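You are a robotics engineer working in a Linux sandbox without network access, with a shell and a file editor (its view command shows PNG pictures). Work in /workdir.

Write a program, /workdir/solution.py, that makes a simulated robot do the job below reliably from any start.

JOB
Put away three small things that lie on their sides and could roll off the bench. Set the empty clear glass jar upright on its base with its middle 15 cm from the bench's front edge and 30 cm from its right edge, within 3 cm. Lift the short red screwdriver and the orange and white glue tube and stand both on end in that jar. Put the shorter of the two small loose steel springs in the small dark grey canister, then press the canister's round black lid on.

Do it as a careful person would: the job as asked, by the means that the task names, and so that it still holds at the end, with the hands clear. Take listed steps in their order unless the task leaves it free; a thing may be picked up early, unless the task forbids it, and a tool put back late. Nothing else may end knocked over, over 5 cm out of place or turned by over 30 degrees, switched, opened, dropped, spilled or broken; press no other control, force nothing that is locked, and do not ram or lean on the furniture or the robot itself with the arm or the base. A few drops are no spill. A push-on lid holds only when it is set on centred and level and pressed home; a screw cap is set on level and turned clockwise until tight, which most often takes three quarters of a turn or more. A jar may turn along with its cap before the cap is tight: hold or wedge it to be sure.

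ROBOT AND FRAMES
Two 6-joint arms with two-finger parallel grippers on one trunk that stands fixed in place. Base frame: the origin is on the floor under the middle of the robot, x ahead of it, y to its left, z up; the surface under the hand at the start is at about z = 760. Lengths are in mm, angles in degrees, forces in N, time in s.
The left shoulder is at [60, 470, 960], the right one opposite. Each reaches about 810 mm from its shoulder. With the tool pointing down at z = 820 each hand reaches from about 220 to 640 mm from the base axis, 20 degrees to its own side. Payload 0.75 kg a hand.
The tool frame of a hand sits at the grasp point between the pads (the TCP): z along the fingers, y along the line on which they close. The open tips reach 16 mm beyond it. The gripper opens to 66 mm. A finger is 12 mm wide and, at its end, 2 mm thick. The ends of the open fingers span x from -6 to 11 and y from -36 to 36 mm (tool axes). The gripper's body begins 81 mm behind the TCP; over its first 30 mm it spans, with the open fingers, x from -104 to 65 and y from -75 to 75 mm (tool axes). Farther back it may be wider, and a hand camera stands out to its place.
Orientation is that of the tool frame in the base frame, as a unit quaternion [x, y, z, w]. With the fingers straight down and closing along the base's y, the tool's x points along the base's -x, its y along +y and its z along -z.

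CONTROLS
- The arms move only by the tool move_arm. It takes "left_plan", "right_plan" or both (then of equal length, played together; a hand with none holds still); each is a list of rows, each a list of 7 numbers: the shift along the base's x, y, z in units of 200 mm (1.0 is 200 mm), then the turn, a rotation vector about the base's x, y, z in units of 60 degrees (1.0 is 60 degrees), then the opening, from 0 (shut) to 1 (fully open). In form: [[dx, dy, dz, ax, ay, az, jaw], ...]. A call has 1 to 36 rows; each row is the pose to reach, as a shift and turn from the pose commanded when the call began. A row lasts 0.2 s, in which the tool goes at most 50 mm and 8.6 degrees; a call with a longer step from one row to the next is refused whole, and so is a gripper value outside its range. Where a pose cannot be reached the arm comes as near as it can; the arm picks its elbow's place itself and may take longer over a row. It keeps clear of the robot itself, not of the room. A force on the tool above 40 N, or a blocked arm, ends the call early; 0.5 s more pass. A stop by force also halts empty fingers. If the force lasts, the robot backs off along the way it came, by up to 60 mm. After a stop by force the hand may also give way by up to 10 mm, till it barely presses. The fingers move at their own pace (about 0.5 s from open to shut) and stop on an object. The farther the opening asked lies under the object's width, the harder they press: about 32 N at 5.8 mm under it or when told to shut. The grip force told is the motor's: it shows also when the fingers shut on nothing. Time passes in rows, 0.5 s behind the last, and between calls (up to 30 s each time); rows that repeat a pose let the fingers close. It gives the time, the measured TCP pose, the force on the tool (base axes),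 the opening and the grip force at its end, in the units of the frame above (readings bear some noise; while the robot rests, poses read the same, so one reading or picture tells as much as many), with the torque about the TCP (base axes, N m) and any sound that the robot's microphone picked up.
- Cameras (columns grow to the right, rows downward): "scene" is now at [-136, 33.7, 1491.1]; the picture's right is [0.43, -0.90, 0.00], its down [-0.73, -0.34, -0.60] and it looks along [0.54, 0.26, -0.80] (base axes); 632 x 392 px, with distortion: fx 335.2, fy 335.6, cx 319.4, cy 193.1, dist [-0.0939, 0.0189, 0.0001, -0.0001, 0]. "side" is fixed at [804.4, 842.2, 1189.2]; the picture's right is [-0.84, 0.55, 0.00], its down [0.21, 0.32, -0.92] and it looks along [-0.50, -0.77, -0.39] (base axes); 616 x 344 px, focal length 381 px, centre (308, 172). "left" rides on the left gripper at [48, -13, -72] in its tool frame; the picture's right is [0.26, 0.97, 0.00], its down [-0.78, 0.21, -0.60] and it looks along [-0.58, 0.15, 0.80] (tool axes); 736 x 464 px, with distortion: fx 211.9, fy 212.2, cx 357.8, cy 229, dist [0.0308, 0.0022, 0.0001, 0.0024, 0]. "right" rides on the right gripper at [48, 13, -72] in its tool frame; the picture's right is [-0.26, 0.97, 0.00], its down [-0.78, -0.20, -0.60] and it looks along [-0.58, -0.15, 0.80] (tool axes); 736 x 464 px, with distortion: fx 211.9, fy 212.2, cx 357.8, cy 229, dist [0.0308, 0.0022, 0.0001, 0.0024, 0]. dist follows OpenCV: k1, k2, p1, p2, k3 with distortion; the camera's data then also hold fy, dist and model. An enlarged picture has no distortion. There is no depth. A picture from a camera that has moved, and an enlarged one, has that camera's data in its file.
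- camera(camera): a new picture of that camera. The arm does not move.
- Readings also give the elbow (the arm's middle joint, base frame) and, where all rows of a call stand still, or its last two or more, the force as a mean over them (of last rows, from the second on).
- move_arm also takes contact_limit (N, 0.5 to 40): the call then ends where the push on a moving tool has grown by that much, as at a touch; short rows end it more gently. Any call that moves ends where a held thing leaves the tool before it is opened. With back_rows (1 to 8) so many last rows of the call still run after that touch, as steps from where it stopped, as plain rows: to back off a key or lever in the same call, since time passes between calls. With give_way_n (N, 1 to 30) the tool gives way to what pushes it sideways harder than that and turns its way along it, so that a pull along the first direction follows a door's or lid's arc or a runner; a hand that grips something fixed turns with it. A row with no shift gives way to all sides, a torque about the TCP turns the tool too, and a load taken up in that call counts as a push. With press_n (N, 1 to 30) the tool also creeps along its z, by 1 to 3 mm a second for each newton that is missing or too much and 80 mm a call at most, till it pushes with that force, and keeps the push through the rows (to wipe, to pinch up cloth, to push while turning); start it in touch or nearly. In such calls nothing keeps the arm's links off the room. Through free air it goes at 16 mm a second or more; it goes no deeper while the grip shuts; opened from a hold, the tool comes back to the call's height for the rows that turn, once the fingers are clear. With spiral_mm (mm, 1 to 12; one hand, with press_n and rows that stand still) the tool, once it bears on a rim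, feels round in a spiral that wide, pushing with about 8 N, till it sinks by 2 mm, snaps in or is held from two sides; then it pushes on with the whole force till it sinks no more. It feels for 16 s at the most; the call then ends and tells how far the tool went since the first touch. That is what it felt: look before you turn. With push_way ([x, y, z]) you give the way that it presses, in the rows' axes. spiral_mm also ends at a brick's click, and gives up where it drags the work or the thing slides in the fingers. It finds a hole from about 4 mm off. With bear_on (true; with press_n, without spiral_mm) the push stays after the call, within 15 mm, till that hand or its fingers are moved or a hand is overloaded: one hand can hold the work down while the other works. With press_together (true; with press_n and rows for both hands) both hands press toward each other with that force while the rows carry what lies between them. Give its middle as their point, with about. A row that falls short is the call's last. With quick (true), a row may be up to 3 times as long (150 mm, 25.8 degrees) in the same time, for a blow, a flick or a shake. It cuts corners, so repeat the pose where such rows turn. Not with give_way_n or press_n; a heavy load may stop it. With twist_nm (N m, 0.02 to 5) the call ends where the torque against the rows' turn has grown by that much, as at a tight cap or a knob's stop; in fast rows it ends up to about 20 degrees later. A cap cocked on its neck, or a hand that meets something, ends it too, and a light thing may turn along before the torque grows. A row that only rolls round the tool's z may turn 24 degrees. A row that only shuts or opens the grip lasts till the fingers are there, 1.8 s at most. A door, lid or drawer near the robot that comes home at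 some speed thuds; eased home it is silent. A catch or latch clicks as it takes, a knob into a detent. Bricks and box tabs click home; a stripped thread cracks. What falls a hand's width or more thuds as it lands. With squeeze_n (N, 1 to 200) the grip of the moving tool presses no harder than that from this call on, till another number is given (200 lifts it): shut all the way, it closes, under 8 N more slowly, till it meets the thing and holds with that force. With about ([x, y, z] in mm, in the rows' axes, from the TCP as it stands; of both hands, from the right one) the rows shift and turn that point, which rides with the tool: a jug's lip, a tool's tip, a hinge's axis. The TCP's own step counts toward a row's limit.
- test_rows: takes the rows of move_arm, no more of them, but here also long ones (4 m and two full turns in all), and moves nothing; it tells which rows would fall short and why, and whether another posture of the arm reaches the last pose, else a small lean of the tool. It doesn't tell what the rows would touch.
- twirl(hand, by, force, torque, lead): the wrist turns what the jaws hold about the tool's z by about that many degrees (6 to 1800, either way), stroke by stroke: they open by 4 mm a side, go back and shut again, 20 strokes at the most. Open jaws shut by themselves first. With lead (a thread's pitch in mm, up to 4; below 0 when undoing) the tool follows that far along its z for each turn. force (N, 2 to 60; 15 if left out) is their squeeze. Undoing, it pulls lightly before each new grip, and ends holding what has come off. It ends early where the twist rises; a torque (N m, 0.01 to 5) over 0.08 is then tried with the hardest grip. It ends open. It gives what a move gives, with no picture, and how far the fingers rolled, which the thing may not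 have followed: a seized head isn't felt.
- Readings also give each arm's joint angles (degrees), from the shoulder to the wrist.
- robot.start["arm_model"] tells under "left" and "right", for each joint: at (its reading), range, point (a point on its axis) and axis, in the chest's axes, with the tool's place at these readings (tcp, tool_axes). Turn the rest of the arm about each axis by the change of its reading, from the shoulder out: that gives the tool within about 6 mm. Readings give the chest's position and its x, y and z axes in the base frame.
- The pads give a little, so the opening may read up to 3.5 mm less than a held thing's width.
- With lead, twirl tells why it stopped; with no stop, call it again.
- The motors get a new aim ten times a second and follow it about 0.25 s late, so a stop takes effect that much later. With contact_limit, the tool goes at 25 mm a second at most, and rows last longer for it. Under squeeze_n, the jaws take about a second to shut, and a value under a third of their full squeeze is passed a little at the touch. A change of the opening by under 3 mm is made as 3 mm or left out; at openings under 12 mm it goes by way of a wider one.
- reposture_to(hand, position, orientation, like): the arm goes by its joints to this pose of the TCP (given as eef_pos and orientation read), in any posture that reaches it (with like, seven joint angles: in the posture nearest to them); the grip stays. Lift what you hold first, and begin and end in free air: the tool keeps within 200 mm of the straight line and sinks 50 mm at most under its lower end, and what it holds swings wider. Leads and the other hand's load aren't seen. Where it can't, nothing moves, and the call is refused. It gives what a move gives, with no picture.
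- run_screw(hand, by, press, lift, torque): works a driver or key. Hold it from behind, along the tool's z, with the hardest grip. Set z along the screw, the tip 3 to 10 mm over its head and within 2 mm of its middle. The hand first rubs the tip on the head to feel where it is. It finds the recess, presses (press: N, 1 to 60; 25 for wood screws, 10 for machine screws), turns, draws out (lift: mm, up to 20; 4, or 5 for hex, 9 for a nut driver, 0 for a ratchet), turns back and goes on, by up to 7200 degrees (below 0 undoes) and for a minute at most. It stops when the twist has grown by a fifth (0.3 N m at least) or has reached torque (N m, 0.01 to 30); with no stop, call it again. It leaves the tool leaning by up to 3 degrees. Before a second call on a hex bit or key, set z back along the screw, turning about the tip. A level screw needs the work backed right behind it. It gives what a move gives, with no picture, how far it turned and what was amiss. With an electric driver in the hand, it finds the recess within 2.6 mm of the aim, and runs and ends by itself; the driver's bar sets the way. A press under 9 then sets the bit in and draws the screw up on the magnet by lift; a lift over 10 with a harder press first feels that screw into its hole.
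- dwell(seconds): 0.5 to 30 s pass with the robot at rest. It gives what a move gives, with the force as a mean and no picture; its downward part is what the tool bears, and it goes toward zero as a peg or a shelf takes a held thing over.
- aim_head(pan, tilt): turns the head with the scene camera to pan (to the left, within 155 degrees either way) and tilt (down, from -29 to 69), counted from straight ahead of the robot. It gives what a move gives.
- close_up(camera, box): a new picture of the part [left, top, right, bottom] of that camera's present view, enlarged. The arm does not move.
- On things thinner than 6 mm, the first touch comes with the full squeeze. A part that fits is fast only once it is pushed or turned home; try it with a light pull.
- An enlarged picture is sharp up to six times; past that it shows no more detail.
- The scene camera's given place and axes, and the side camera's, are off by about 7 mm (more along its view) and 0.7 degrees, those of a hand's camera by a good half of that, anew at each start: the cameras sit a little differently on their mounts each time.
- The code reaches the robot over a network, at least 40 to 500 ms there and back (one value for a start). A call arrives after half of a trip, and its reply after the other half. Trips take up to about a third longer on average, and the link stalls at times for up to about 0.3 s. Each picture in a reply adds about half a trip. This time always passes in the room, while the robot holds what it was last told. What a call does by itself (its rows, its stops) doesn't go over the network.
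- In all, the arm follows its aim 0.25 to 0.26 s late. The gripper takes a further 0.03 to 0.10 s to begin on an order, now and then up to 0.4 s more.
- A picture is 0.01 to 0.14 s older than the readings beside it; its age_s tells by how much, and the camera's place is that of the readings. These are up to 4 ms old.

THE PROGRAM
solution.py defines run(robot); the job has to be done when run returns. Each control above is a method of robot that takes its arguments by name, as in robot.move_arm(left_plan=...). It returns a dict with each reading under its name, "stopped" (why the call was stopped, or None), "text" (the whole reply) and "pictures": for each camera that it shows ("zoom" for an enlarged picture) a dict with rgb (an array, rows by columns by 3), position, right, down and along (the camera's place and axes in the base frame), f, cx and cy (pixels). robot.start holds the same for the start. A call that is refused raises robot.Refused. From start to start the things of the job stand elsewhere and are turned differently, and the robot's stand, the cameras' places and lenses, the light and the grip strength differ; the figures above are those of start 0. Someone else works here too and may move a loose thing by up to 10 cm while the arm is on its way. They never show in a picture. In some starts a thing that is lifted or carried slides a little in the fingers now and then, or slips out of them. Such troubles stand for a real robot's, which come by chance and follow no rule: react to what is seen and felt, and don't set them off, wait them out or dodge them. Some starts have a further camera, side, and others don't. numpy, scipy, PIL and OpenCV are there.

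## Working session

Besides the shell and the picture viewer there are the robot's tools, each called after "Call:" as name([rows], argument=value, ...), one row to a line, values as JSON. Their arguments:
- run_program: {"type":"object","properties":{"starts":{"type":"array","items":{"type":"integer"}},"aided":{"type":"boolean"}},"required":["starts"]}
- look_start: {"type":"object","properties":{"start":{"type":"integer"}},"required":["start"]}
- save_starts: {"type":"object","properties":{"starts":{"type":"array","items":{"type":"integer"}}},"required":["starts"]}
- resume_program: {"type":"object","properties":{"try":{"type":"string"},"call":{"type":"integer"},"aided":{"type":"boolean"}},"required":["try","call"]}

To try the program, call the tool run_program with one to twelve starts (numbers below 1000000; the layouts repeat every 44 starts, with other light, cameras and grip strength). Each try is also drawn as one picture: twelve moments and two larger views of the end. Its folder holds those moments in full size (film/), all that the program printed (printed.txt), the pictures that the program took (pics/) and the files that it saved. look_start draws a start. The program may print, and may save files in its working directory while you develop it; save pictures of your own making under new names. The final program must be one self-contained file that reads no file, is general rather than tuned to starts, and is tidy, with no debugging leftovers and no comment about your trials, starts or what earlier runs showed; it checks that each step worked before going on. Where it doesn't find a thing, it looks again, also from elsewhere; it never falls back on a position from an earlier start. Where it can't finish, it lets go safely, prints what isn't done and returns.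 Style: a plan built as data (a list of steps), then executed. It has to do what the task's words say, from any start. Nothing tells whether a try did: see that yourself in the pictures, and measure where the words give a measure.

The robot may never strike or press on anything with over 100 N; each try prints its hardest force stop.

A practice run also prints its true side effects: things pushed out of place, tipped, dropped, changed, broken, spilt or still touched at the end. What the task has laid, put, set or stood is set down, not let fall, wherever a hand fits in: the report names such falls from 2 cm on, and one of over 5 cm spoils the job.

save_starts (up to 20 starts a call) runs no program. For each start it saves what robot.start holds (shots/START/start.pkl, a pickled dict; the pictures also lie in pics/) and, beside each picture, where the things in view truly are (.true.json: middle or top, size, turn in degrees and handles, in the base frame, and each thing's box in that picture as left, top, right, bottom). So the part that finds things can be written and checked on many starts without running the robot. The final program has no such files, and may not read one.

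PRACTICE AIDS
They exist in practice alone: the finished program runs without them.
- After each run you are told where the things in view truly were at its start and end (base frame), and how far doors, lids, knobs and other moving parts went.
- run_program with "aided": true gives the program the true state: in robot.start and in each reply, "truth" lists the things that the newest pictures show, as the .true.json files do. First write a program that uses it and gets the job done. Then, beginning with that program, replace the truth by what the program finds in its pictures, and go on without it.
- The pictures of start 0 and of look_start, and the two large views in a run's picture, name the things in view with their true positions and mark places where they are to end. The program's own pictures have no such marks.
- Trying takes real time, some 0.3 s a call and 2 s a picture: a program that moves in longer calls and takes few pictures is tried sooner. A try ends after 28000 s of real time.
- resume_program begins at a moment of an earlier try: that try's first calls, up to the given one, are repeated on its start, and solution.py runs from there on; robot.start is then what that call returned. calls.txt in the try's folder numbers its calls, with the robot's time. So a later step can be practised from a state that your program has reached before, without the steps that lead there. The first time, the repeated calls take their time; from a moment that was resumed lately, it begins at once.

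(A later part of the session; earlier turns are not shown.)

```bash
cd /workdir && cat src/c_calib.py src/d_vision.py
```

```text
# ---------------------------------------------------------------- calibration

TOUCH_NOISE = 0.4


def below(u, v):
    """Directions of a stereographic map of everything under a camera."""
    r2 = u * u + v * v
    return np.stack([2 * u, 2 * v, r2 - 1], -1) / (1 + r2)[..., None]


def landmarks(view):
    """Distinct spots of a view: their rays (camera axes) and their upright SIFT descriptions."""
    step = 0.5 / view.focal[0]
    u, v = np.meshgrid(*[np.arange(-0.9, 0.9, 0.01)] * 2)
    seen = view.sees(view.place + 1000 * below(u, v))
    u, v = np.meshgrid(np.arange(u[seen].min(), u[seen].max(), step),
                       np.arange(v[seen].min(), v[seen].max(), step))
    points = view.place + 1000 * below(u, v)
    grey = view.sample(cv2.cvtColor(view.rgb, cv2.COLOR_RGB2GRAY), points)
    usable = cv2.erode(np.uint8(view.sees(points)), np.ones((7, 7), np.uint8))
    sift = cv2.SIFT_create(contrastThreshold=0.015)
    spots = {}
    for spot in sift.detect(grey, usable):
        if spot.size < 14:
            spot.angle = 0
            spots[round(spot.pt[0]), round(spot.pt[1]), round(spot.size)] = spot
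    spots, looks = sift.compute(grey, sorted(spots.values(), key=lambda s: -s.response)[:1200])
    if looks is None:
        return np.zeros((0, 3)), np.zeros((0, 128), np.float32)
    at = (np.array([spot.pt for spot in spots]) - 0.25) * step + [u[0, 0], v[0, 0]]
    return below(*at.T) @ view.pose[:3, :3], np.sqrt(looks / looks.sum(1, keepdims=True))


def link_landmarks(views, found, slack):
    """Lists of (view, landmark) that show the same spot; slack is the angle that a ray may miss."""
    pairs = []
    for i, j in itertools.combinations(range(len(views)), 2):
        (rays_a, looks_a), (rays_b, looks_b) = found[i], found[j]
        if min(len(rays_a), len(rays_b)) < 20 or np.allclose(views[i].place, views[j].place):
            continue
        a, b = (np.float32(rays @ view.pose[:3, :3].T)
                for rays, view in ((rays_a, views[i]), (rays_b, views[j])))
        base = np.float32(unit(views[j].place - views[i].place))
        across = unit(np.cross(base, a)).astype(np.float32) @ b.T
        fits = ((np.abs(across) < slack) & (a @ b.T > 0.75)
                & ((a @ base)[:, None] - (b @ base)[None] > -slack))
        alike = np.where(fits, looks_a @ looks_b.T, 0)
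        rows, best = np.arange(len(alike)), alike.argmax(1)
        first, mutual = alike[rows, best], alike.argmax(0)[best] == rows
        alike[rows, best] = 0
        good = mutual & (first > 0.92) & (1 - first < 0.55 * (1 - alike.max(1)))
        rows, best = rows[good], best[good]
        if len(rows) < 12:
            continue
        if slack > 0.05:
            u, v = rays_a[rows], rays_b[best]
            _, agree = cv2.findEssentialMat(u[:, :2] / u[:, 2:], v[:, :2] / v[:, 2:], np.eye(3),
                                            cv2.RANSAC, 0.99, 0.003, 300)
            if agree is None or agree.sum() < 11:
                continue
            rows, best = rows[agree.ravel() > 0], best[agree.ravel() > 0]
        pairs += [(-first[x], (i, x), (j, y)) for x, y in zip(rows, best)]
    tracks = {}
    for _, one, other in sorted(pairs):
        a, b = (tracks.setdefault(key, dict([key])) for key in (one, other))
        if not a.keys() & b.keys():
            a.update(b)
            tracks.update({key: a for key in b.items()})
    return [list(t.items()) for t in {id(t): t for t in tracks.values()}.values() if len(t) >= 3]


def adjust(body, views, found, slack, touches=()):
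    """Fit joint offsets, camera mounts and landmark places to all pictures at once.

    Touches are (arm, joints, read pose) of shut fingers resting on the bench.
    Returns how many well-fitting landmarks each view shows.
    """
    tracks = link_landmarks(views, found, slack)
    if len(tracks) < 50:
        return np.zeros(len(views), int)
    which = np.array([i for track in tracks for i, _ in track])
    spot = np.array([k for k, track in enumerate(tracks) for _ in track])
    rays = np.array([found[i][0][x] for track in tracks for i, x in track])
    firsts = np.flatnonzero(np.diff(spot, prepend=-1))
    poses = np.array([view.pose for view in views])[which]
    seen = np.einsum('nij,nj->ni', poses[:, :3, :3], rays)
    range_ = np.minimum((poses[:, 2, 3] - TABLE - 20) / np.maximum(-seen[:, 2], 0.1), 1500)
    places = (np.add.reduceat(poses[:, :3, 3] + seen * range_[:, None], firsts)
              / np.bincount(spot)[:, None])
    slot = {'left': 0, 'right': 14, 'scene': 20}
    spread = np.r_[np.tile(np.r_[[0.03, 0.02, 0.02, 0.05, 0.05, 0.05], [0.002] * 2,
                                 [0.006] * 3, [3.5] * 3], 2), [0.012] * 3, [8.0] * 3]
    noise = np.array([0.4 / min(view.focal[0], 500) for view in views])[which]
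    noise = noise * np.array([0.6 if view.camera == 'scene' else 1 for view in views])[which]
    left, right = body.arms.values()
    numbers = np.r_[left.offsets, body.mounts['left'], right.offsets, body.mounts['right'],
                    body.mounts['scene']]
    for turn in range(20):
        for name, at in slot.items():
            body.mounts[name] = numbers[at + 8:at + 14].copy()
            if name in body.arms:
                body.arms[name].offsets = numbers[at:at + 8].copy()
        effect = np.zeros((len(views), 6, 34))
        for i, view in enumerate(views):
            body.locate(view)
            at = slot[view.camera]
            effect[i, :3, at + 8:at + 11] = effect[i, 3:, at + 11:at + 14] = view.pose[:3, :3]
            if view.joints is not None:
                arm = body.arms[view.camera]
                terms = arm.error_terms(view.joints)
                axes, points, _ = arm.chain(view.joints + terms @ arm.offsets)
                effect[i, :, at:at + 8] = np.r_[axes.T, np.cross(axes, view.place - points).T] @ terms
        poses = np.array([view.pose for view in views])[which]
        sight = places[spot] - poses[:, :3, 3]
        length = np.linalg.norm(sight, axis=1)
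        sight /= length[:, None]
        seen = np.einsum('nij,nj->ni', poses[:, :3, :3], rays)
        miss = np.linalg.norm(sight - seen, axis=1)
        scale = np.maximum(noise, 0.3 * slack * 0.7 ** turn)
        weight = 1 / np.hypot(scale, miss)
        by_place = (np.eye(3) - sight[:, :, None] * sight[:, None]) * (weight / length)[:, None, None]
        by_number = np.concatenate([skew(seen) * weight[:, None, None], -by_place], 2) @ effect[which]
        residual = (sight - seen) * weight[:, None]
        own = np.linalg.inv(np.add.reduceat(by_place @ by_place, firsts) + 1e-7 * np.eye(3))
        cross = np.add.reduceat(by_place @ by_number, firsts)
        pull = np.add.reduceat(by_place @ residual[:, :, None], firsts)
        rows, mixed = by_number.reshape(-1, 34), cross.reshape(-1, 34)
        normal = rows.T @ rows - mixed.T @ (own @ cross).reshape(-1, 34) + np.diag(spread ** -2)
        slope = rows.T @ residual.ravel() - mixed.T @ (own @ pull).ravel() + numbers / spread ** 2
        for arm, joints, told in touches:
            tip = min(apply(arm.correction(joints) @ told, fingers(0)[0]), key=lambda point: point[2])
            axes, points, _ = arm.chain(joints)
            row, at = np.zeros(34), slot[arm.name]
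            row[at:at + 8] = np.cross(axes, tip - points)[:, 2] @ arm.error_terms(joints)
            normal += np.outer(row, row) / TOUCH_NOISE ** 2
            slope += row * (tip[2] - TABLE) / TOUCH_NOISE ** 2
        step = -np.linalg.solve(normal, slope)
        numbers += step
        move = (own @ (pull + cross @ step[:, None]))[:, :, 0]
        places -= move / np.maximum(1, 3 * np.linalg.norm(move, axis=1) / length[firsts])[:, None]
    fits = miss < 2.5 * noise
    sure = np.add.reduceat(fits.astype(int), firsts) >= 3
    return np.bincount(which[fits & sure[spot]], minlength=len(views))


PARK = {'left': pose(facing(0), [330, 500, 1060]), 'right': pose(facing(20), [300, -380, 1060])}
# Places high over the bench, each with the (heading, pitch, spin) from which a hand looks round.
SURVEY = {
    'left': [((400, 470, 1080), [(0, 0, 0), (90, 10, 0), (-80, 15, 10)]),
             ((520, 400, 1010), [(-100, 5, 0), (0, 25, 70), (70, 20, 0), (-10, -5, 0)]),
             ((400, 300, 1090), [(-30, 15, -70), (60, 20, 0), (-110, 20, -40)]),
             ((470, 200, 1030), [(-120, 20, -90), (-30, 25, 60), (30, 15, -40)]),
             ((330, 160, 1060), [(-50, 0, 0), (-130, 25, -90), (20, 25, 20)]),
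             ((380, 70, 980), [(-50, 15, -90), (-50, 15, 70)])],
    'right': [((290, -130, 1070), [(50, 0, 0), (120, 20, 60), (-10, 20, -20)]),
              ((410, -70, 1020), [(50, 15, 90), (120, 25, 0), (-10, 15, 0), (50, 10, -80)]),
              ((320, 0, 1060), [(60, 15, 0), (130, 30, 70), (0, 30, -50)]),
              ((420, 90, 1050), [(60, 40, 0)]),
              ((300, 60, 970), [(70, 20, 0), (70, 20, 90), (60, 20, -80)]),
              ((330, -60, 950), [(40, -10, 0), (60, 0, -70)])]}


def survey(body):
    """Pictures of the bench from the head and from the empty hands in many postures."""
    body.look('scene')
    views = [body.zoom('scene', np.array([x, y, TABLE]), 170) for x, y in ((420, 0), (500, 380))]
    for name, arm in body.arms.items():
        if arm.load:
            continue
        for place, turns in SURVEY[name]:
            for turn in turns:
                target = pose(facing(*turn), place)
                if arm.posture(target) is not None:
                    body.go(arm, target)
                    views.append(body.look(name))
        body.go(arm, PARK[name])
    return views


def calibrate(body, views):
    """Calibrate arms and cameras from pictures alone; returns the pictures' landmarks."""
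    found = [landmarks(view) for view in views]
    for slack in (0.2, 0.008):
        counts = adjust(body, views, found, slack)
    for name in body.arms:
        if sum(count >= 15 for view, count in zip(views, counts) if view.camera == name) < 8:
            raise Trouble(f'the {name} arm could not be calibrated')
    return found


# ---------------------------------------------------------------- finding things

# A tint turns a picture (and its pixels per mm) into an image in which a thing is bright.

def darkness(rgb, scale=None):
    return -2 * np.log(rgb.mean(-1, dtype=np.float32) + 12)


def haze(rgb, scale):
    """Darkness, scaled up for the faint edges of glass."""
    return 4 * darkness(rgb)


def greyness(rgb, scale):
    """Mid grey, as bare steel looks from afar in a picture with a white bench."""
    low, high = np.float32(rgb.min(-1)), np.float32(rgb.max(-1))
    return np.clip(np.minimum(195 - high, low - 30) / 50, 0, 1) * (low > 0.7 * high)


def vividness(pale, strong):
    """Adds up two measures of a colour: one that is met through glass or glare, and a strict one."""
    return np.clip(pale - 0.5, 0, 1) + np.clip(strong - 0.5, 0, 1)


def redness(rgb, scale):
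    r, g, b = np.moveaxis(rgb / (np.float32(rgb[..., :1]) + 15), -1, 0)
    excess = r - np.maximum(g, b)
    return vividness(10 * (excess - 2 * np.maximum(g - b, 0)), 3.5 * (excess - np.abs(g - b)))


def orangeness(rgb, scale):
    r, g, b = np.moveaxis(rgb / (np.float32(rgb[..., :1]) + 15), -1, 0)
    return vividness(7 * np.minimum(r - g, 2.5 * (g - b)), 4.5 * np.minimum(r - g, 2 * (g - b)))


def coils(rgb, scale):
    """Patches that are ribbed as finely as a spring."""
    blur = lambda image, mm: cv2.GaussianBlur(image, None, mm * scale)
    ripple = np.abs(blur(darkness(rgb), 0.14) - blur(darkness(rgb), 0.4))
    energy = blur(np.minimum(ripple, 0.12), 0.5)
    disc = cv2.getStructuringElement(cv2.MORPH_ELLIPSE, (int(2 * scale) * 2 + 1,) * 2)
    return 12 * cv2.morphologyEx(energy, cv2.MORPH_OPEN, disc)


FLANK, RIM, SEAM, FACE = range(4)


def flank(*profile):
    """Edges along both sides of a profile of (distance along the axis, radius)."""
    along, radius = np.array(profile, float).T
    s = np.linspace(along[0], along[-1], int(min(np.ptp(along) / 3, 12)) + 3)[1:-1]
    slope = np.interp(s + 0.5, along, radius) - np.interp(s - 0.5, along, radius)
    return [(FLANK, a, np.interp(a, along, radius), side, -b, 1)
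            for a, b in zip(s, slope) for side in (-1, 1)]


def circle_edge(kind, s, radius, outward=0, count=12):
    """Edges round a circle: a body's end (RIM), a change of paint (SEAM) or a top (FACE)."""
    return [(kind, s, radius, 2 * np.pi * (k + 0.5) / count, outward, kind != SEAM)
            for k in range(count)]


def drum(low, high, radius, count, kind=RIM):
    return (flank((low, radius), (high, radius)) + circle_edge(kind, low, radius, -1, count)
            + circle_edge(kind, high, radius, 1, count))


class Thing:
    """A body of revolution whose edges show in a tint. Its axis starts at the end to go down.

    levels: the heights at which it is sought from above. sure: the least match that confirms it.
    lying: height of its middle and rise of its axis, if it rests on its side. faint: the contrast
    beyond which an edge is not its own. afar: its tint from far off, if that is another.
    """

    def __init__(self, name, tint, profile, edges, levels, sure=0.3, lying=None, faint=np.inf, afar=None):
        self.name, self.tint, self.edges = name, tint, np.array(edges, float)
        self.profile = np.array(profile, float)
        self.length, self.radius = self.profile.max(0)
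        self.extent = np.hypot(self.length / 2, self.radius)
        self.levels, self.sure, self.lying, self.faint = levels, sure, lying, faint
        self.afar = afar
        self.middle = self.axis = self.vessel = None
        self.known, self.passed, self.base, self.misses = False, False, TABLE, 0

    def at(self, s):
        return self.middle + self.axis * (s - self.length / 2)

    @property
    def frame(self):
        return pose(rot(UP * np.radians(heading_of(self.axis) if self.lying else 0)), self.middle)

    def rim_points(self):
        """Points on the surface, for telling how near it comes to others."""
        across = unit(np.cross(self.axis, [0.1, 0.7, 0.7]))
        ring = np.array([rot(self.axis * a) @ across for a in np.arange(12) * np.pi / 6])
        return np.concatenate([self.at(s) + ring * self.width(s) / 2
                               for s in np.linspace(0, self.length, 4)])

    def distance(self, points):
        """Roughly from points to the thing's surface."""
        along = (points - self.middle) @ self.axis
        across = np.linalg.norm(points - self.middle - along[:, None] * self.axis, axis=1)
        return np.hypot(np.maximum(np.abs(along) - self.length / 2, 0),
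                        np.maximum(across - self.width(along + self.length / 2) / 2, 0))

    def width(self, s):
        return 2 * np.interp(s, *self.profile.T)

    def grip_width(self, s):
        """The width between pads whose middles are at s."""
        return self.width(s + np.linspace(-6, 6, 5)).max()

    def resting(self, x, y, heading):
        """Middles and axes of the thing at rest on the bench."""
        x, y, heading = np.broadcast_arrays(x, y, heading)
        height, rise = self.lying or (self.length / 2, np.pi / 2)
        axis = np.stack([np.cos(heading) * np.cos(rise), np.sin(heading) * np.cos(rise),
                         np.full(x.shape, np.sin(rise))], -1)
        return np.stack([x, y, np.full(x.shape, self.base + height)], -1), axis

    def worth(self, contrast):
        """How well a step in the tint speaks for an edge of this thing."""
        return contrast / (np.abs(contrast) + 0.4) / (1 + (contrast / self.faint) ** 4)

    def outline(self, middles, axes, eye):
        """For each pose: edge points as seen from the eye, their normals, and which ones show."""
        kind, s, radius, angle, axial, radial = self.edges.T
        axes = axes[:, None]
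        centres = middles[:, None] + (s - self.length / 2)[:, None] * axes
        along = ((eye - centres) * axes).sum(-1)
        toward = eye - centres - along[..., None] * axes
        across = np.linalg.norm(toward, axis=-1) + 1e-6
        grazing = (radius - axial * along) / across
        angle = np.where(kind == FLANK, angle * np.arccos(np.clip(grazing, -1, 1)), angle)
        toward /= across[..., None]
        out = np.cos(angle)[..., None] * toward + np.sin(angle)[..., None] * np.cross(axes, toward)
        facing_eye, distance = np.cos(angle) * across - radius, np.hypot(along, across)
        shows = np.select([kind == FLANK, kind == RIM, kind == SEAM],
                          [np.abs(grazing) < 1, (facing_eye > 0) != (axial * along > 0),
                           facing_eye > 0.3 * distance], along > 0.15 * distance)
        return centres + radius[:, None] * out, axial[:, None] * axes + radial[:, None] * out, shows


def match(thing, parts, middles, axes, reach):
    """Mean contrast across the thing's edges, for each pose, over (view, tint, edges in sight)."""
    total, weight = 0, 0.1 * len(thing.edges)
    for view, image, in_sight in parts:
        points, normals, shows = thing.outline(middles, axes, view.place)
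        both = points + np.array([-reach, reach])[:, None, None, None] * normals
        inside, outside = view.sample(image, both)
        total = total + (thing.worth(inside - outside) * shows * in_sight).sum(1)
        weight = weight + (shows * in_sight).sum(1)
    return total / weight


def fit(thing, views, place, steps, spreads, reaches, scan=0):
    """Climb from zeros to the numbers whose pose, place(numbers), matches the views best.

    Edges are sought within each reach (mm) in turn; numbers beyond their spreads cost a little.
    The first move may go up to scan steps along the first two numbers.
    """
    numbers = np.zeros(len(steps))
    middle = place(numbers[None])[0][0]
    crops = [view.crop(middle, thing.extent + 20) for view in views]
    crops = [(view, thing.tint(view.rgb, view.scale(middle))) for view in crops if view is not None]
    if not crops:
        return numbers, 0.0
    near = [m for m in itertools.product((0, -1, 1), repeat=len(numbers)) if np.count_nonzero(m) <= 2]
    far = [m + near[0][2:] for m in itertools.product(range(-scan, scan + 1), repeat=2)]
    for reach in reaches:
        parts = []
        for view, image in crops:
            points = thing.outline(*place(numbers[None]), view.place)[0][0]
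            pixels = reach * view.scale(middle)
            parts.append((view, cv2.GaussianBlur(image, None, max(0.6 * pixels, 0.5)),
                          view.shows(points, pixels)))
        for size in (reach, reach / 2.5):
            for _ in range(8):
                trials, far = numbers + size * steps * np.array(near + far), []
                scores = (match(thing, parts, *place(trials), reach)
                          - 0.01 * np.log1p((trials / spreads) ** 2).sum(1))
                numbers = trials[scores.argmax()]
                if scores.argmax() == 0:
                    break
    return numbers, scores.max()


def fit_closely(thing, views, place, steps, spreads):
    """Middle, axis and match from enlarged pictures, for a thing near its guess or farther off."""
    fits = [fit(thing, views, place, steps, spreads, reaches, scan) for reaches, scan in (
        ((1.5, 0.8, 0.45), 0), ((0.9, 0.45), 8), ((4.0, 2.0, 0.9, 0.45), 0))]
    numbers, score = max(fits, key=lambda found: found[1])
    middles, axes = place(numbers[None])
    return middles[0], axes[0], score


def best_views(views, point, count):
    """The views that show a point most closely and steeply."""
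    worth = [view.sees(point[None])[0] * view.scale(point) * unit(view.place - point)[2]
             for view in views]
    return [views[k] for k in np.argsort(worth)[::-1][:count] if worth[k] > 0]


def top_view(views, grid):
    """Colours of a level grid: the median over the views, of which steep ones count most."""
    colours, weights = [], []
    for view in views:
        steep = unit(view.place - grid)[..., 2]
        weight = view.sees(grid) * (steep > 0.5) * steep ** 4 * np.minimum(view.scale(grid), 1.5) ** 2
        colours.append(view.sample(view.rgb, grid))
        weights.append(np.float32(weight))
    colours, weights = np.array(colours), np.array(weights)
    order = np.argsort(colours.sum(-1, dtype=np.uint16), 0)
    running = np.cumsum(np.take_along_axis(weights, order, 0), 0)
    median = np.take_along_axis(order, (running < 0.55 * running[-1]).sum(0)[None], 0)
    return np.take_along_axis(colours, median[..., None], 0)[0], running[-1] > 0


def guesses(thing, views, x_range, y_range, step=1.5):
    """Likely (x, y, heading) of a thing at rest, from top views; the likeliest comes first."""
    pad, layers = int(thing.length / step) + 20, []
    for level in thing.levels:
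        grid = plane_grid(x_range, y_range, TABLE + level, step)
        colours, seen = top_view(views, grid)
        layers.append(np.pad(cv2.GaussianBlur(thing.tint(colours, 1 / step), None, 0.8), pad, 'edge'))
    rows, columns = seen.shape
    best, turned = np.full(seen.shape, -1.0), np.zeros(seen.shape)
    for heading in np.radians(np.arange(0, 360, 10) if thing.lying else [0]):
        middle, axis = thing.resting(np.zeros(1), 0, heading)
        points, normals, shows = (a[0] for a in thing.outline(middle, axis, np.array([1, 1, 1e5])))
        ends = (points[:, :2] + np.array([-2, 2])[:, None, None] * normals[:, :2])[:, shows]
        score = np.zeros(seen.shape, np.float32)
        for layer, pair in itertools.product(layers, zip(*(np.round(ends / step).astype(int) + pad))):
            inside, outside = (layer[y:y + rows, x:x + columns] for x, y in pair)
            score += thing.worth(inside - outside)
        score /= shows.sum()
        turned[score > best] = heading
        best = np.maximum(best, score)
    peaks = np.argwhere(seen & (best == ndimage.maximum_filter(best, 11)))
    return [(*grid[r, c, :2], turned[r, c]) for r, c in peaks[np.argsort(-best[tuple(peaks.T)])]]


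def at_rest(thing, x, y, heading):
    """The place, steps and spreads for fitting a resting thing near a guess."""
    def place(numbers):
        return thing.resting(x + numbers[:, 0], y + numbers[:, 1], heading + numbers[:, 2:].sum(1))

    count = 3 if thing.lying else 2
    return place, np.array([1, 1, 2.5 / thing.length])[:count], np.array([20, 20, 1])[:count]


def fit_resting(thing, views, middle, axis):
    return fit_closely(thing, views, *at_rest(thing, *middle[:2], np.radians(heading_of(axis))))


def fit_on_end(thing, views, floor):
    """Middle, axis and match of a thing in a jar: upright, unless it matches far better leaning."""
    def standing(foot, tilt):
        def place(numbers):
            tilts = np.tile(tilt, (len(numbers), 1))
            tilts[:, :numbers.shape[1] - 2] += numbers[:, 2:]
            axes = Rotation.from_rotvec(tilts).apply(UP)
            lift = thing.width(0) / 2 * np.linalg.norm(axes[:, :2], axis=1)
            return foot + np.c_[numbers[:, :2], lift] + axes * thing.length / 2, axes
        return place

    def best(places, count):
        scales = np.r_[1, 1, [2.5 / thing.length] * 2][:count], np.array([15, 15, 0.4, 0.4])[:count]
        places.sort(key=lambda place: -fit(thing, views, place, *scales, (2.5,))[1])
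        return max((fit_closely(thing, views, place, *scales) for place in places[:4]),
                   key=lambda found: found[2])

    ways = [(flat(heading), flat(heading + 90)) for heading in range(0, 360, 30)]
    upright = best([standing(floor + way * far, 0 * UP) for way, _ in ways for far in (7, 15)], 2)
    leaning = best([standing(floor - way * back + side * aside, side * tilt) for way, side in ways
                    for back, tilt in ((8, 0.4), (16, 0.6), (20, 0.85)) for aside in (-11, 0, 11)], 4)
    return upright if upright[2] > 0.8 * leaning[2] else leaning


def runs_on(view, thing, middle, axis):
    """Whether the thing's tint goes on beyond one of its ends, as that of a longer one does."""
    image = thing.tint(view.rgb, view.scale(middle))
    mean = lambda low, high: view.sample(image, middle + np.linspace(low, high, 9)[:, None] * axis).mean()
    end = thing.length / 2
    return max(mean(end + 3, end + 7), mean(-end - 7, -end - 3)) > 0.8 * mean(5 - end, end - 5)


def stands_alone(views, thing, middle, axis):
    """By how much a lying thing is darker than all round it, as a piece of cable is not."""
    angles = np.arange(24)[:, None] * np.pi / 12
    ring = (np.cos(angles) * axis * (thing.length / 2 + 7)
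            + np.sin(angles) * np.cross(UP, axis) * (thing.radius + 5))
    body, round_it = (darkness(top_view(views, middle + points)[0])
                      for points in (np.linspace(-axis, axis, 9) * thing.length / 3, ring))
    return body.mean() - np.percentile(round_it, 92)


def glint(view, canister):
    """How strongly bright metal shows deep inside the dark canister."""
    grid = plane_grid((-13, 13), (-13, 13), 0, 0.2)
    points = canister.at(canister.length) + grid
    lower = points + (points - view.place) * 18 / (view.place[2] - points[..., 2:])
    deep = ((np.linalg.norm(grid, axis=-1) < 12) & view.sees(points)
            & (np.linalg.norm((lower - canister.middle)[..., :2], axis=-1) < 13))
    image = view.sample(darkness(view.rgb), points)
    ripple = cv2.GaussianBlur(image, None, 4) - cv2.GaussianBlur(image, None, 1.5)
    return np.percentile(ripple[deep], 98) if deep.sum() > 2000 else 0.0


def search(thing, views, x_range, y_range):
    """Fitted (middle, axis, match) for the likely places of a thing, the best first."""
    thing = copy.copy(thing)
    thing.tint = thing.afar or thing.tint
    fits = []
    for x, y, heading in guesses(thing, views, x_range, y_range)[:60]:
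        place, *rest = at_rest(thing, x, y, heading)
        nearest = best_views(views, np.array([x, y, TABLE + thing.levels[0]]), 8)
        numbers, score = fit(thing, nearest, place, *rest, (2.5, 1.2))
        middle, axis = (item[0] for item in place(numbers[None]))
        if thing.afar and nearest:
            score += 0.3 * np.clip(stands_alone(nearest, thing, middle, axis), -0.3, 0.5)
        fits.append((middle, axis, score))
        if len(fits) >= 20 and not thing.afar and max(found[2] for found in fits) > 0.55:
            break
    fits.sort(key=lambda found: -found[2])
    return [found for k, found in enumerate(fits)
            if all(np.linalg.norm(found[0] - better[0]) > 12 for better in fits[:k])]


HANDLE = [(0, 7), (2, 9.6), (6, 12), (12, 13.3), (16, 13.4), (24, 12.6), (32, 10.8), (40, 8.8),
          (47, 8.1), (54, 8.8), (59, 9.6), (62, 9)]


def things():
    return {
        'jar': Thing('glass jar', haze, [(0, 31), (65, 31)], drum(3, 65, 31, 32),
                     levels=(3, 64), sure=0.25, faint=4),
        'canister': Thing('canister', darkness, [(0, 15.5), (49, 15.5)],
                          circle_edge(FACE, 48.7, 14.15, count=36)
                          + circle_edge(FACE, 48.7, 15.3, count=36), levels=(49,)),
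        'lid': Thing('canister lid', darkness, [(0, 17.7), (7, 17.7)], drum(0, 6.7, 17.3, 36), levels=(5,)),
        'screwdriver': Thing('screwdriver', redness, HANDLE + [(62.5, 2.7), (86, 2.7), (94, 0.5)],
                             flank(*HANDLE) + circle_edge(RIM, 0, 7, -1) + circle_edge(RIM, 62, 9, 1)
                             + circle_edge(FACE, 60.5, 9.4, count=18), levels=(11,), lying=(10.2, -0.1)),
        'tube': Thing('glue tube', orangeness, [(0, 4.9), (15, 4.9), (20, 7.5), (53, 7.5), (57.3, 1.5)],
                      drum(0, 15, 4.9, 8) + drum(22.3, 31.3, 7.5, 10, SEAM)
                      + drum(34.8, 40.8, 7.5, 10, SEAM) + drum(48, 52.8, 7.5, 10, SEAM),
                      levels=(10,), lying=(7.5, 0)),
        'spring': Thing('short spring', coils, [(0, 4.3), (26.5, 4.3)], drum(0, 26.5, 4, 24),
                        levels=(4,), sure=0.2, lying=(4.3, 0), afar=greyness)}
```

```bash
cd /workdir && cat src/e_bench.py src/f_hands.py
```

```text
# ---------------------------------------------------------------- the bench

def find_corner(views):
    """Pose of the bench's front right corner; x runs to the back, y to the left."""
    grid = plane_grid((60, 560), (-420, 260), TABLE, 2)
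    light = -cv2.GaussianBlur(darkness(top_view(views, grid)[0]), None, 0.8)
    found = []
    for heading in np.arange(-15, 15.1, 0.5):
        turn = rot(UP * np.radians(heading))
        cells = (grid @ turn.T - grid[0, 0]) / 2
        image = ndimage.map_coordinates(light, [cells[..., 1], cells[..., 0]], order=1, mode='nearest')
        front = np.gradient(image, axis=1)[160:280, :160].mean(0)
        column = front.argmax()
        right = np.gradient(image, axis=0)[:200, column + 8:column + 70].mean(1)
        found.append((front.max() + right.max(), min(front.max(), right.max()),
                      pose(turn, turn @ grid[right.argmax(), column])))
    _, weaker, corner = max(found, key=lambda item: item[0])
    if weaker < 0.1:
        raise Trouble("the bench's edges were not found")
    return corner


def taken_or_bare(view):
    """Per pixel: 0 where hidden, 1 on the bare bench or its green mat, 2 on anything else."""
    r, g, b = np.moveaxis(np.float32(view.rgb), -1, 0)
    low, high = view.rgb.min(-1), view.rgb.max(-1)
    bare = (low > 125) & (low > 0.8 * high) | (g > 1.3 * np.maximum(r, b)) & (g > 70)
    bare = cv2.morphologyEx(np.uint8(bare), cv2.MORPH_OPEN, np.ones((3, 3), np.uint8))
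    return np.uint8(view.free > 0) * (2 - bare)


class Bench:
    """The bench's place, and the distance from any point to its walls and the clutter on it."""
    CELL = 5
    DEPTH, WIDTH = 570, 800
    SIDE_WALL = (183, 255)  # how far behind the front edge it begins, and its height

    def __init__(self, views):
        self.corner = find_corner(views)
        self.grid = plane_grid((100, 920), (-400, 720), TABLE, self.CELL)
        self.heights = np.zeros(self.grid.shape[:2])
        marks = [taken_or_bare(view) for view in views]
        for height in range(5, 111, self.CELL):
            bare = taken = 0
            for view, mark in zip(views, marks):
                found = view.sample(mark, self.grid + UP * height, smooth=False)
                behind = self.grid + (self.grid - view.place) * height / (view.place[2] - TABLE - height)
                bare = bare + (found == 1)
                taken = taken + ((found == 2) & self.holds(behind))
            self.heights[(bare <= 0.06 * taken) & (taken >= 8)] = height + 3
        back, left, _ = np.moveaxis(apply(inverse(self.corner), self.grid), -1, 0)
        begins, height = self.SIDE_WALL
        self.heights[(back > begins) & (left < 2) & (left > -24)] = height
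        self.heights[back > self.DEPTH + 15] = height
        self.field = None

    def at(self, back, left, height=0.0):
        return apply(self.corner, [back, left, height])

    def holds(self, points):
        back, left, _ = np.moveaxis(apply(inverse(self.corner), points), -1, 0)
        return (back > 0) & (back < self.DEPTH) & (left > 0) & (left < self.WIDTH)

    def forget(self, point, radius):
        """Take a thing that is tracked by itself out of the clutter."""
        near = np.linalg.norm((self.grid - point)[..., :2], axis=-1) < radius
        self.heights[near & (self.heights < 80)] = 0
        self.field = None

    def distance(self, points):
        if self.field is None:
            empty = np.arange(0.5, 70) * self.CELL > self.heights[..., None]
            self.field = (ndimage.distance_transform_edt(empty) - 0.5) * self.CELL
        cells = (points - self.grid[0, 0]) / self.CELL - [0, 0, 0.5]
        return ndimage.map_coordinates(self.field, cells.T[[1, 0, 2]], order=1, mode='nearest')


# ---------------------------------------------------------------- moving among things

FLOOR = 4  # of the jar and of the canister, over the bench
HUB = {'left': pose(facing(-20), [350, 330, 1040]), 'right': pose(facing(50), [300, -60, 1040])}


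class Unreachable(Trouble):
    """No pose for a step is within reach and clear of obstacles."""


def raised(tool, height):
    return shifted(tool, UP * max(height - tool[2, 3], 0))


def backed(tool, by):
    return shifted(tool, -by * tool[:3, 2])


def approach(tool, height):
    """The pose that lies higher by so much, back along the fingers."""
    return backed(tool, -height / tool[2, 2])


def angle_between(one, other):
    return np.degrees(np.linalg.norm(difference(one, other)[1]))


def lowest(tool, points):
    return apply(tool, points.reshape(-1, 3))[:, 2].min()


class Load:
    """A held thing: its middle and axis in the tool frame."""

    def __init__(self, thing, tool):
        self.thing = thing
        self.middle, self.axis = apply(inverse(tool), thing.middle), thing.axis @ tool[:3, :3]

    def follow(self, tool):
        self.thing.middle, self.thing.axis = apply(tool, self.middle), tool[:3, :3] @ self.axis

    def points(self):
        local = copy.copy(self.thing)
        local.middle, local.axis = self.middle, self.axis
        return local.rim_points()

    def upright(self, heading, foot, tilt=0.0):
        """The tool pose that has the thing upright, or tilted, with its lower end at a point."""
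        rotation = facing(heading, tilt + np.degrees(np.arctan2(-self.axis[0], -self.axis[2])))
        return pose(rotation, foot - rotation @ (self.middle - self.axis * self.thing.length / 2))


class Hands:
    """Moves the hands clear of obstacles and keeps track of the things."""

    def __init__(self, robot):
        self.body = Body(robot)
        self.arms = list(self.body.arms.values())
        self.things = things()
        self.bench = self.views = None
        self.failures, self.dice = 0, np.random.default_rng(0)

    def other(self, arm):
        return next(one for one in self.arms if one is not arm)

    def holder(self, thing):
        return next((arm for arm in self.arms if arm.load and arm.load.thing is thing), None)

    def free_arms(self):
        return [arm for arm in self.arms if not arm.load]

    def heading(self, arm, point):
        return heading_of(point - arm.points[0])

    def clearance(self, points, but=None):
        """From each point to the clutter and to the things that rest on the bench."""
        return np.min([self.bench.distance(points)] + [
            thing.distance(points) for thing in self.things.values()
            if thing.known and thing is not but and not self.holder(thing)], 0)

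    def distance(self, points):
        return min(self.clearance(points).min(), points[:, 2].min() - TABLE)

    def lowest_parts(self, arm):
        """The fingertips and the load, in the tool frame."""
        return np.r_[fingers(arm.gap)[:, :4].reshape(-1, 3), arm.load.points() if arm.load else [PADS]]

    def bare_spots(self, radius):
        """(cost, point) for places on the front part of the bench with that much room round them."""
        places = np.array(list(itertools.product(range(80, 260, 25), range(70, 400, 25))))
        points = np.array([self.bench.at(back, left, 2) for back, left in places])
        return [(max(70 - room, 0) / 4 + max(130 - back, 0) / 10, point - 2 * UP)
                for (back, _), point, room in zip(places, points, self.clearance(points)) if room > radius]

    def room(self, arm, tool, joints):
        """The room round the hand and the forearm; the fingers need less of it, their ends none."""
        roots = fingers(24).reshape(-1, 3)
        elbow, _, wrist = arm.chain(joints)[1][2:5]
        return min(self.distance(apply(tool, np.concatenate(HAND))),
                   self.distance(apply(tool, roots[roots[:, 2] < -30])) + 8,
                   self.bench.distance(np.linspace(wrist, elbow, 10)).min() - 30)

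    def strain(self, arm, tool):
        """How bad a pose is: 0 if it is well within reach and clear of obstacles."""
        joints = arm.posture(tool)
        if joints is None:
            return np.inf
        return (max(32 - arm.room(joints), 0) ** 2 / 10
                + max(20 - self.room(arm, tool, joints), 0) ** 2 / 5)

    def easiest(self, options, what, limit=90):
        """Of options (cost, [(arm, pose), ...], choice), the choice with least cost and strain.

        After repeated failures the costs are jumbled a little, so that another way gets its turn.
        """
        jumble = 8 * max(self.failures - 1, 0)
        options = [(cost + jumble * self.dice.random(), *rest) for cost, *rest in options]
        best, least = None, limit
        for cost, poses, choice in sorted(options, key=lambda option: option[0]):
            for arm, tool in poses:
                cost += self.strain(arm, tool) if cost < least else 0
            if cost < least:
                best, least = choice, cost
                seen = poses  #dev
        self.note(what, 'cost', round(least, 1), best is not None and [(a.name, self.angles(t), round(a.room(a.posture(t))), round(self.room(a, t, a.posture(t)))) for a, t in seen])  #dev
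        if best is None:
            raise Unreachable(f'no hand can {what}')
        return best

    # ---- moving

    def check_load(self, arm):
        if arm.load:
            thing = arm.load.thing
            arm.load.follow(arm.pose)
            if arm.gap < 1.5:
                self.note('LOST', thing.name, arm.gap, arm.pose[:3, 3], self.true(thing))  #dev
                arm.load, thing.known = None, False
                raise Trouble(f'the {thing.name} slipped out of the fingers')

    def move(self, arm, *targets, **options):
        """Move through free air."""
        stopped = self.body.go(arm, *targets, **options)
        if stopped:
            self.note('STOPPED', stopped)  #dev
            self.body.call('dwell', seconds=1.5)
        self.check_load(arm)
        if stopped:
            raise Trouble(f'the {arm.name} hand was {stopped}')

    def settle(self, arm, target, within=1.0):
        """Move to a pose and correct until the fingertips are there."""
        bias, misses = arm.bias.copy(), []
        for count in range(8):
            self.move(arm, target, stride=20)
            misses.append(apply(target, PADS) - apply(arm.pose, PADS))
            if np.linalg.norm(misses[-1]) < within + 0.1 * count:
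                break
            if count > 1 and (misses[-3:] @ unit(misses[-1])).min() > 3.5:
                arm.bias = bias
                raise Trouble(f'something is in the way of the {arm.name} hand')
        self.note('  settle', count + 1, round(np.linalg.norm(misses[-1]), 1))  #dev

    def ways_to(self, arm, target, *via):
        """(cost, height, poses) for the free ways to a pose: straight, or higher up."""
        parts, ways = self.lowest_parts(arm), []
        for height in (0, 880, 930, 990, 1060):
            way = [raised(arm.pose, height), *via, raised(target, height), target]
            try:
                path = self.body.route(arm, way, 15)
            except Trouble:
                continue
            tools = [(arm.correction(joints) @ told, joints) for told, joints in path]
            rooms = [min(self.room(arm, tool, joints), self.distance(apply(tool, parts)))
                     for tool, joints in [(arm.pose, arm.joints)] + tools]
            if min(rooms) > min(2, rooms[0] - 2):
                ways.append((max(min(30, rooms[0], rooms[-1]) - min(rooms), 3), height, way))
                if ways[-1][0] == 3:
                    break
        return ways

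    def travel(self, arm, target):
        """Go to a pose over, or else round, whatever stands in the way."""
        ways = self.ways_to(arm, target) or self.ways_to(arm, target, HUB[arm.name])
        if not ways:
            raise Unreachable(f'the {arm.name} hand has no free way')
        way = min(ways)[2]
        self.move(arm, *[tool for tool, last in zip(way, [arm.pose] + way)
                         if np.abs(tool - last).max() > 0.01] or [target])

    def park(self, arm):
        if np.linalg.norm(arm.pose[:3, 3] - PARK[arm.name][:3, 3]) > 60:
            self.travel(arm, PARK[arm.name])

    def bring(self, arm, target):
        """Send the other hand out of the way and go to a pose."""
        self.park(self.other(arm))
        self.travel(arm, target)

    def rise(self, arm, height, stride=15):
        """Go straight up by a height, or by as much of it as the arm reaches."""
        for share in (1, 0.75, 0.5, 0.25):
            target = shifted(arm.pose, UP * height * share)
            if arm.posture(target) is not None:
                return self.move(arm, target, stride=stride)

    def touch_down(self, arm, tool, beyond):
        """Lower the hand a little beyond a pose; returns how far over that pose it came to rest."""
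        self.body.go(arm, shifted(tool, -UP * beyond), stride=5, free=False)
        self.check_load(arm)
        self.note('down', difference(arm.pose, tool)[0], arm.force, self.body.reply['stopped'] or '')  #dev
        return arm.pose[2, 3] - tool[2, 3]

    # ---- looking

    def pictures(self, thing, cameras, radius=None):
        """Enlarged pictures of a thing; whatever else a hand holds may hide it."""
        views = [self.body.zoom(camera, thing.middle, radius or thing.extent + 12) for camera in cameras]
        for view, arm in itertools.product(views, self.arms):
            if arm.load and arm.load.thing is not thing:
                view.hide(arm.load.thing.rim_points(), 2.0)
        return views

    def refit(self, thing, arm, least=0.0):
        """Update a resting thing's place from a hand's picture; False if it is not there."""
        views = self.pictures(thing, [arm.name])
        middle, axis, score = fit_resting(thing, views, thing.middle, thing.axis)
        self.note('refit', thing.name, round(score, 2), 'by', middle - thing.middle, 'vs truth', self.off(thing, middle, axis), views, thing, middle, axis)  #dev
        thing.known = (score >= max(thing.sure, least)
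                       and not (thing.afar and runs_on(views[0], thing, middle, axis)))
        if thing.known:
            thing.middle, thing.axis = middle, axis
        return thing.known

    def sight(self, arm, thing, tool, side=UP):
        """The cost of looking at a thing from a pose: it should show whole, and from that side."""
        view = self.body.eye(arm.name, tool)
        for points in [*fingers(arm.gap), *([arm.load.points()] if arm.load else [])]:
            view.hide(apply(tool, points), 3.0)
        hidden = 1 - view.shows(thing.rim_points(), 12).mean()
        aslant = np.linalg.norm(unit(view.place - thing.middle) - side)
        room = self.distance(apply(tool, self.lowest_parts(arm)))
        return 60 * hidden + (10 if arm.load else 20) * aslant + max(20 - room, 0) ** 2 / 5

    def look_from_above(self, thing, height=130, side=UP):
        """Bring a free hand's camera over the place where a thing is thought to be."""
        options = []
        for arm, pitch, turn, ahead, higher in itertools.product(
                self.free_arms(), (-15, 0, 20, 40), (0, -45, 45), (80, 40, 0, -50), (0, 50)):
            heading = self.heading(arm, thing.middle) + turn
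            tool = pads_at(facing(heading, pitch),
                           np.r_[thing.middle[:2], TABLE + height + higher] + ahead * flat(heading))
            away = np.linalg.norm(tool[:3, 3] - arm.pose[:3, 3])
            options.append((self.sight(arm, thing, tool, side) + abs(turn) / 30 + higher / 20 + away / 200,
                            [(arm, tool)], (arm, tool)))
        arm, tool = self.easiest(options, f'look at the {thing.name}')
        self.bring(arm, tool)
        return arm

    def spot(self, thing, views, near=None):
        """Find a thing on the bench, or near a point; doubtful places are looked at from close by."""
        low, high = self.bench.at(0, 0), self.bench.at(Bench.DEPTH, Bench.WIDTH)
        if near is not None:
            low, high = np.maximum(low, near - 170), np.minimum(high, near + 170)
        thing.known, thing.base, before = False, TABLE, thing.middle
        found = [place for place in search(thing, views, *np.c_[low, high][:2])
                 if self.bench.holds(place[0])]
        self.note('spot', thing.name, [(m[:2].round().tolist(), round(float(s), 2)) for m, _, s in found[:3]], self.true(thing))  #dev
        scores = [score for _, _, score in found] + [0, 0]
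        plain = not thing.afar and scores[0] > max(0.5, scores[1] + 0.1)
        for thing.middle, thing.axis, score in found[:10 if thing.afar else 3]:
            least = 0.3 if thing.afar else min(0.85 - score, 0.45)
            with contextlib.suppress(Unreachable):
                if plain or score > 0.2 and self.refit(thing, self.look_from_above(thing), least):
                    thing.known = True
                    if not thing.lying:
                        self.bench.forget(thing.middle, thing.radius + 18)
                    return True
        thing.middle = before
        return False

    def glance(self, thing):
        """Pictures of the bench round the place where a thing last was."""
        point = np.r_[thing.middle[:2], TABLE]
        views = []
        for x, y in ((0, 0), (-90, 0), (0, 90), (70, 0), (0, -90), (-110, -80), (-110, 80)):
            options = [(pitch / 10 + 30 * bool(arm.load) + np.linalg.norm(point - arm.pose[:3, 3]) / 100,
                        [(arm, tool)], (arm, tool))
                       for arm, pitch in itertools.product(self.arms, (0, 20, 40))
                       for tool in [pads_at(facing(self.heading(arm, point), pitch), point + [x, y, 200])]]
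            with contextlib.suppress(Unreachable):
                arm, tool = self.easiest(options, 'look round', 70)
                self.bring(arm, tool)
                views.append(self.body.look(arm.name))
                if arm.load:
                    views[-1].hide(arm.load.thing.rim_points(), 2.0)
        return views + [self.body.zoom('scene', point, 170)]

    def locate(self, thing):
        """Find a thing whose place is not known: round where it last was, then on the whole bench."""
        if thing.known:
            return
        if thing.middle is None:
            self.spot(thing, self.views)
        else:
            self.spot(thing, self.glance(thing), thing.middle)
        if not thing.known:
            for arm in self.arms:
                self.park(arm)
            self.views = survey(self.body)
            if not self.spot(thing, self.views):
                raise Trouble(f'the {thing.name} was not found')

    def home_in(self, thing, choose, heights):
        """Approach a resting thing along the fingers and look at it anew at each height.

        choose() gives the arm and its pose at the thing; the last estimate of both is returned.
        """
        thing.known = thing.known and thing.misses < 2
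        for _ in range(4):
            self.locate(thing)
            arm, tool = choose()
            relative, start = inverse(thing.frame) @ tool, thing.middle
            self.bring(arm, approach(tool, heights[0]))
            for height in heights:
                if height != heights[0]:
                    self.settle(arm, approach(thing.frame @ relative, height), 2.0)
                if not self.refit(thing, arm) or np.linalg.norm(thing.middle - start) > 12:
                    self.move(arm, approach(tool, heights[0]))
                    break
            else:
                return arm, thing.frame @ relative
        raise Trouble(f'the {thing.name} did not stay in sight')

    def bring_over(self, arm, vessel, choose):
        """Bring the load over a vessel, look at both and return the pose that choose() then gives."""
        self.locate(vessel)
        tool = choose()
        for _ in range(5):
            ahead, height = -unit(tool[:3, 0] * [1, 1, 0]), self.headroom(arm, vessel, tool) + 15
            options = [(self.sight(arm, vessel, place) + higher / 8, [(arm, place)], place)
                       for by, higher in itertools.product(range(-90, 61, 10), (0, 25, 55))
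                       for place in [shifted(tool, UP * (height + higher) + ahead * by)]]
            self.bring(arm, self.easiest(options, f'look at the {vessel.name}', 200))
            self.inspect(arm, arm.name, 'scene')
            there = self.refit(vessel, arm)
            if there and vessel is self.things['jar']:
                for thing in self.contents(vessel):
                    self.see_inside(vessel, arm, thing)
            self.locate(vessel)
            last, tool = tool, choose()
            if there and np.linalg.norm(difference(tool, last)[0]) < 14 and angle_between(tool, last) < 16:
                return tool
        raise Trouble(f'the {vessel.name} did not stay in sight')

    def check_still_there(self, vessel, arm):
        """A last look at a vessel from just over it, with the cameras that see enough of it."""
        verdicts = []
        for view in self.pictures(vessel, [arm.name, 'scene']):
            points, _, edges = (item[0] for item in vessel.outline(vessel.middle[None], UP[None], view.place))
            self.note('  shows', round(view.shows(points[edges], 2).mean(), 2))  #dev
            if view.shows(points[edges], 2).mean() > 0.4:
                middle, _, score = fit_resting(vessel, [view], vessel.middle, UP)
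                verdicts.append(score > vessel.sure and np.linalg.norm(middle - vessel.middle) < 6)
                self.note('peek', vessel.name, view.camera, round(score, 2), round(np.linalg.norm(middle - vessel.middle), 1))  #dev
        if verdicts and not any(verdicts):
            vessel.known = False
            raise Trouble(f'the {vessel.name} has been moved')

    def see_inside(self, vessel, arm, thing):
        """Whether a thing shows in the canister, or on its end in the jar; its place is updated."""
        if vessel is self.things['canister']:
            middle, axis = vessel.at(FLOOR + thing.length / 2), UP
            score = glint(self.pictures(vessel, [arm.name])[0], vessel)
            self.note('glint', round(score, 2))  #dev
            there = score > 0.3
        else:
            views = self.pictures(vessel, [arm.name, 'scene'], 65)
            middle, axis, score = fit_on_end(thing, views, vessel.at(FLOOR))
            self.note('on end', thing.name, round(score, 2), 'vs truth', self.off(thing, middle, axis), views, thing, middle, axis)  #dev
            there = score > 0.2 and np.linalg.norm((middle - vessel.middle)[:2]) < vessel.radius
        if there:
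            thing.middle, thing.axis, thing.known, thing.vessel = middle, axis, True, vessel
        return there

    def contents(self, vessel):
        return [thing for thing in self.things.values() if thing.vessel is vessel]

    def headroom(self, arm, vessel, tool):
        """How far over a pose the load is just clear of a vessel and what stands in it."""
        top = max(thing.at(thing.length)[2] for thing in [vessel] + self.contents(vessel))
        return top + 8 - lowest(tool, arm.load.points())

    # ---- holding

    def grip(self, arm, thing, width, force, centred=True):
        """Close the fingers on a thing that is this wide between them."""
        for _ in range(3):
            gap = self.body.jaws(arm, 0, squeeze_n=force)
            if not self.body.reply['stopped']:
                break
        self.note('grip', thing.name, 'gap', gap, 'of', round(width, 1), self.body.reply[arm.name + '_finger_force'], 'force', arm.force)  #dev
        if not max(width - 4.5, width / 4, 1.8) < gap < width + 3:
            self.body.jaws(arm, width + 8)
            raise Trouble(f'the fingers did not close on the {thing.name}')
        arm.load, thing.vessel, thing.base = Load(thing, arm.pose), None, TABLE
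        if centred:
            arm.load.middle[1], arm.load.axis = 0, unit(arm.load.axis * [1, 0, 1])

    def release(self, arm, by):
        arm.load = None
        self.body.jaws(arm, arm.gap + by)

    def inspect(self, arm, *cameras):
        """Find out from enlarged pictures how a held thing lies; a long one may also have swung."""
        load, tool, thing = arm.load, arm.pose, arm.load.thing
        views = self.pictures(thing, cameras)
        pivot = load.middle + load.axis * (load.axis @ (PADS - load.middle))
        ways = np.array([load.axis, np.cross([0, 1, 0], load.axis), [0, 1, 0]])
        steps = np.array([1, 0.7, 0.5, 2.5 / thing.length] if thing.lying else [0, 0.7, 0.5, 0])

        def fit_swung(degrees):
            def place(numbers):
                turns = Rotation.from_rotvec((numbers[:, 3:] + np.radians(degrees)) * [0, 1, 0])
                middles = pivot + turns.apply(load.middle - pivot + numbers[:, :3] @ ways)
                return apply(tool, middles), turns.apply(load.axis) @ tool[:3, :3].T
            return fit_closely(thing, views, place, steps, np.array([2.5, 1.5, 1.5, 0.07]))

        middle, axis, score = fit_swung(0)
        if score < 0.6 * thing.sure and thing.lying:
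            middle, axis, score = max(map(fit_swung, (-60, -40, -20, 20, 40, 60)), key=lambda found: found[2])
        self.note('inspect', thing.name, round(score, 2), ways @ ((middle - thing.middle) @ tool[:3, :3]), round(np.degrees(np.cross(thing.axis, axis) @ tool[:3, 1]), 1), 'gap', arm.gap, 'vs truth', self.off(thing, middle, axis), views, thing, middle, axis)  #dev
        if score >= 0.6 * thing.sure:
            thing.middle, thing.axis = middle, axis
            arm.load = Load(thing, tool)
```

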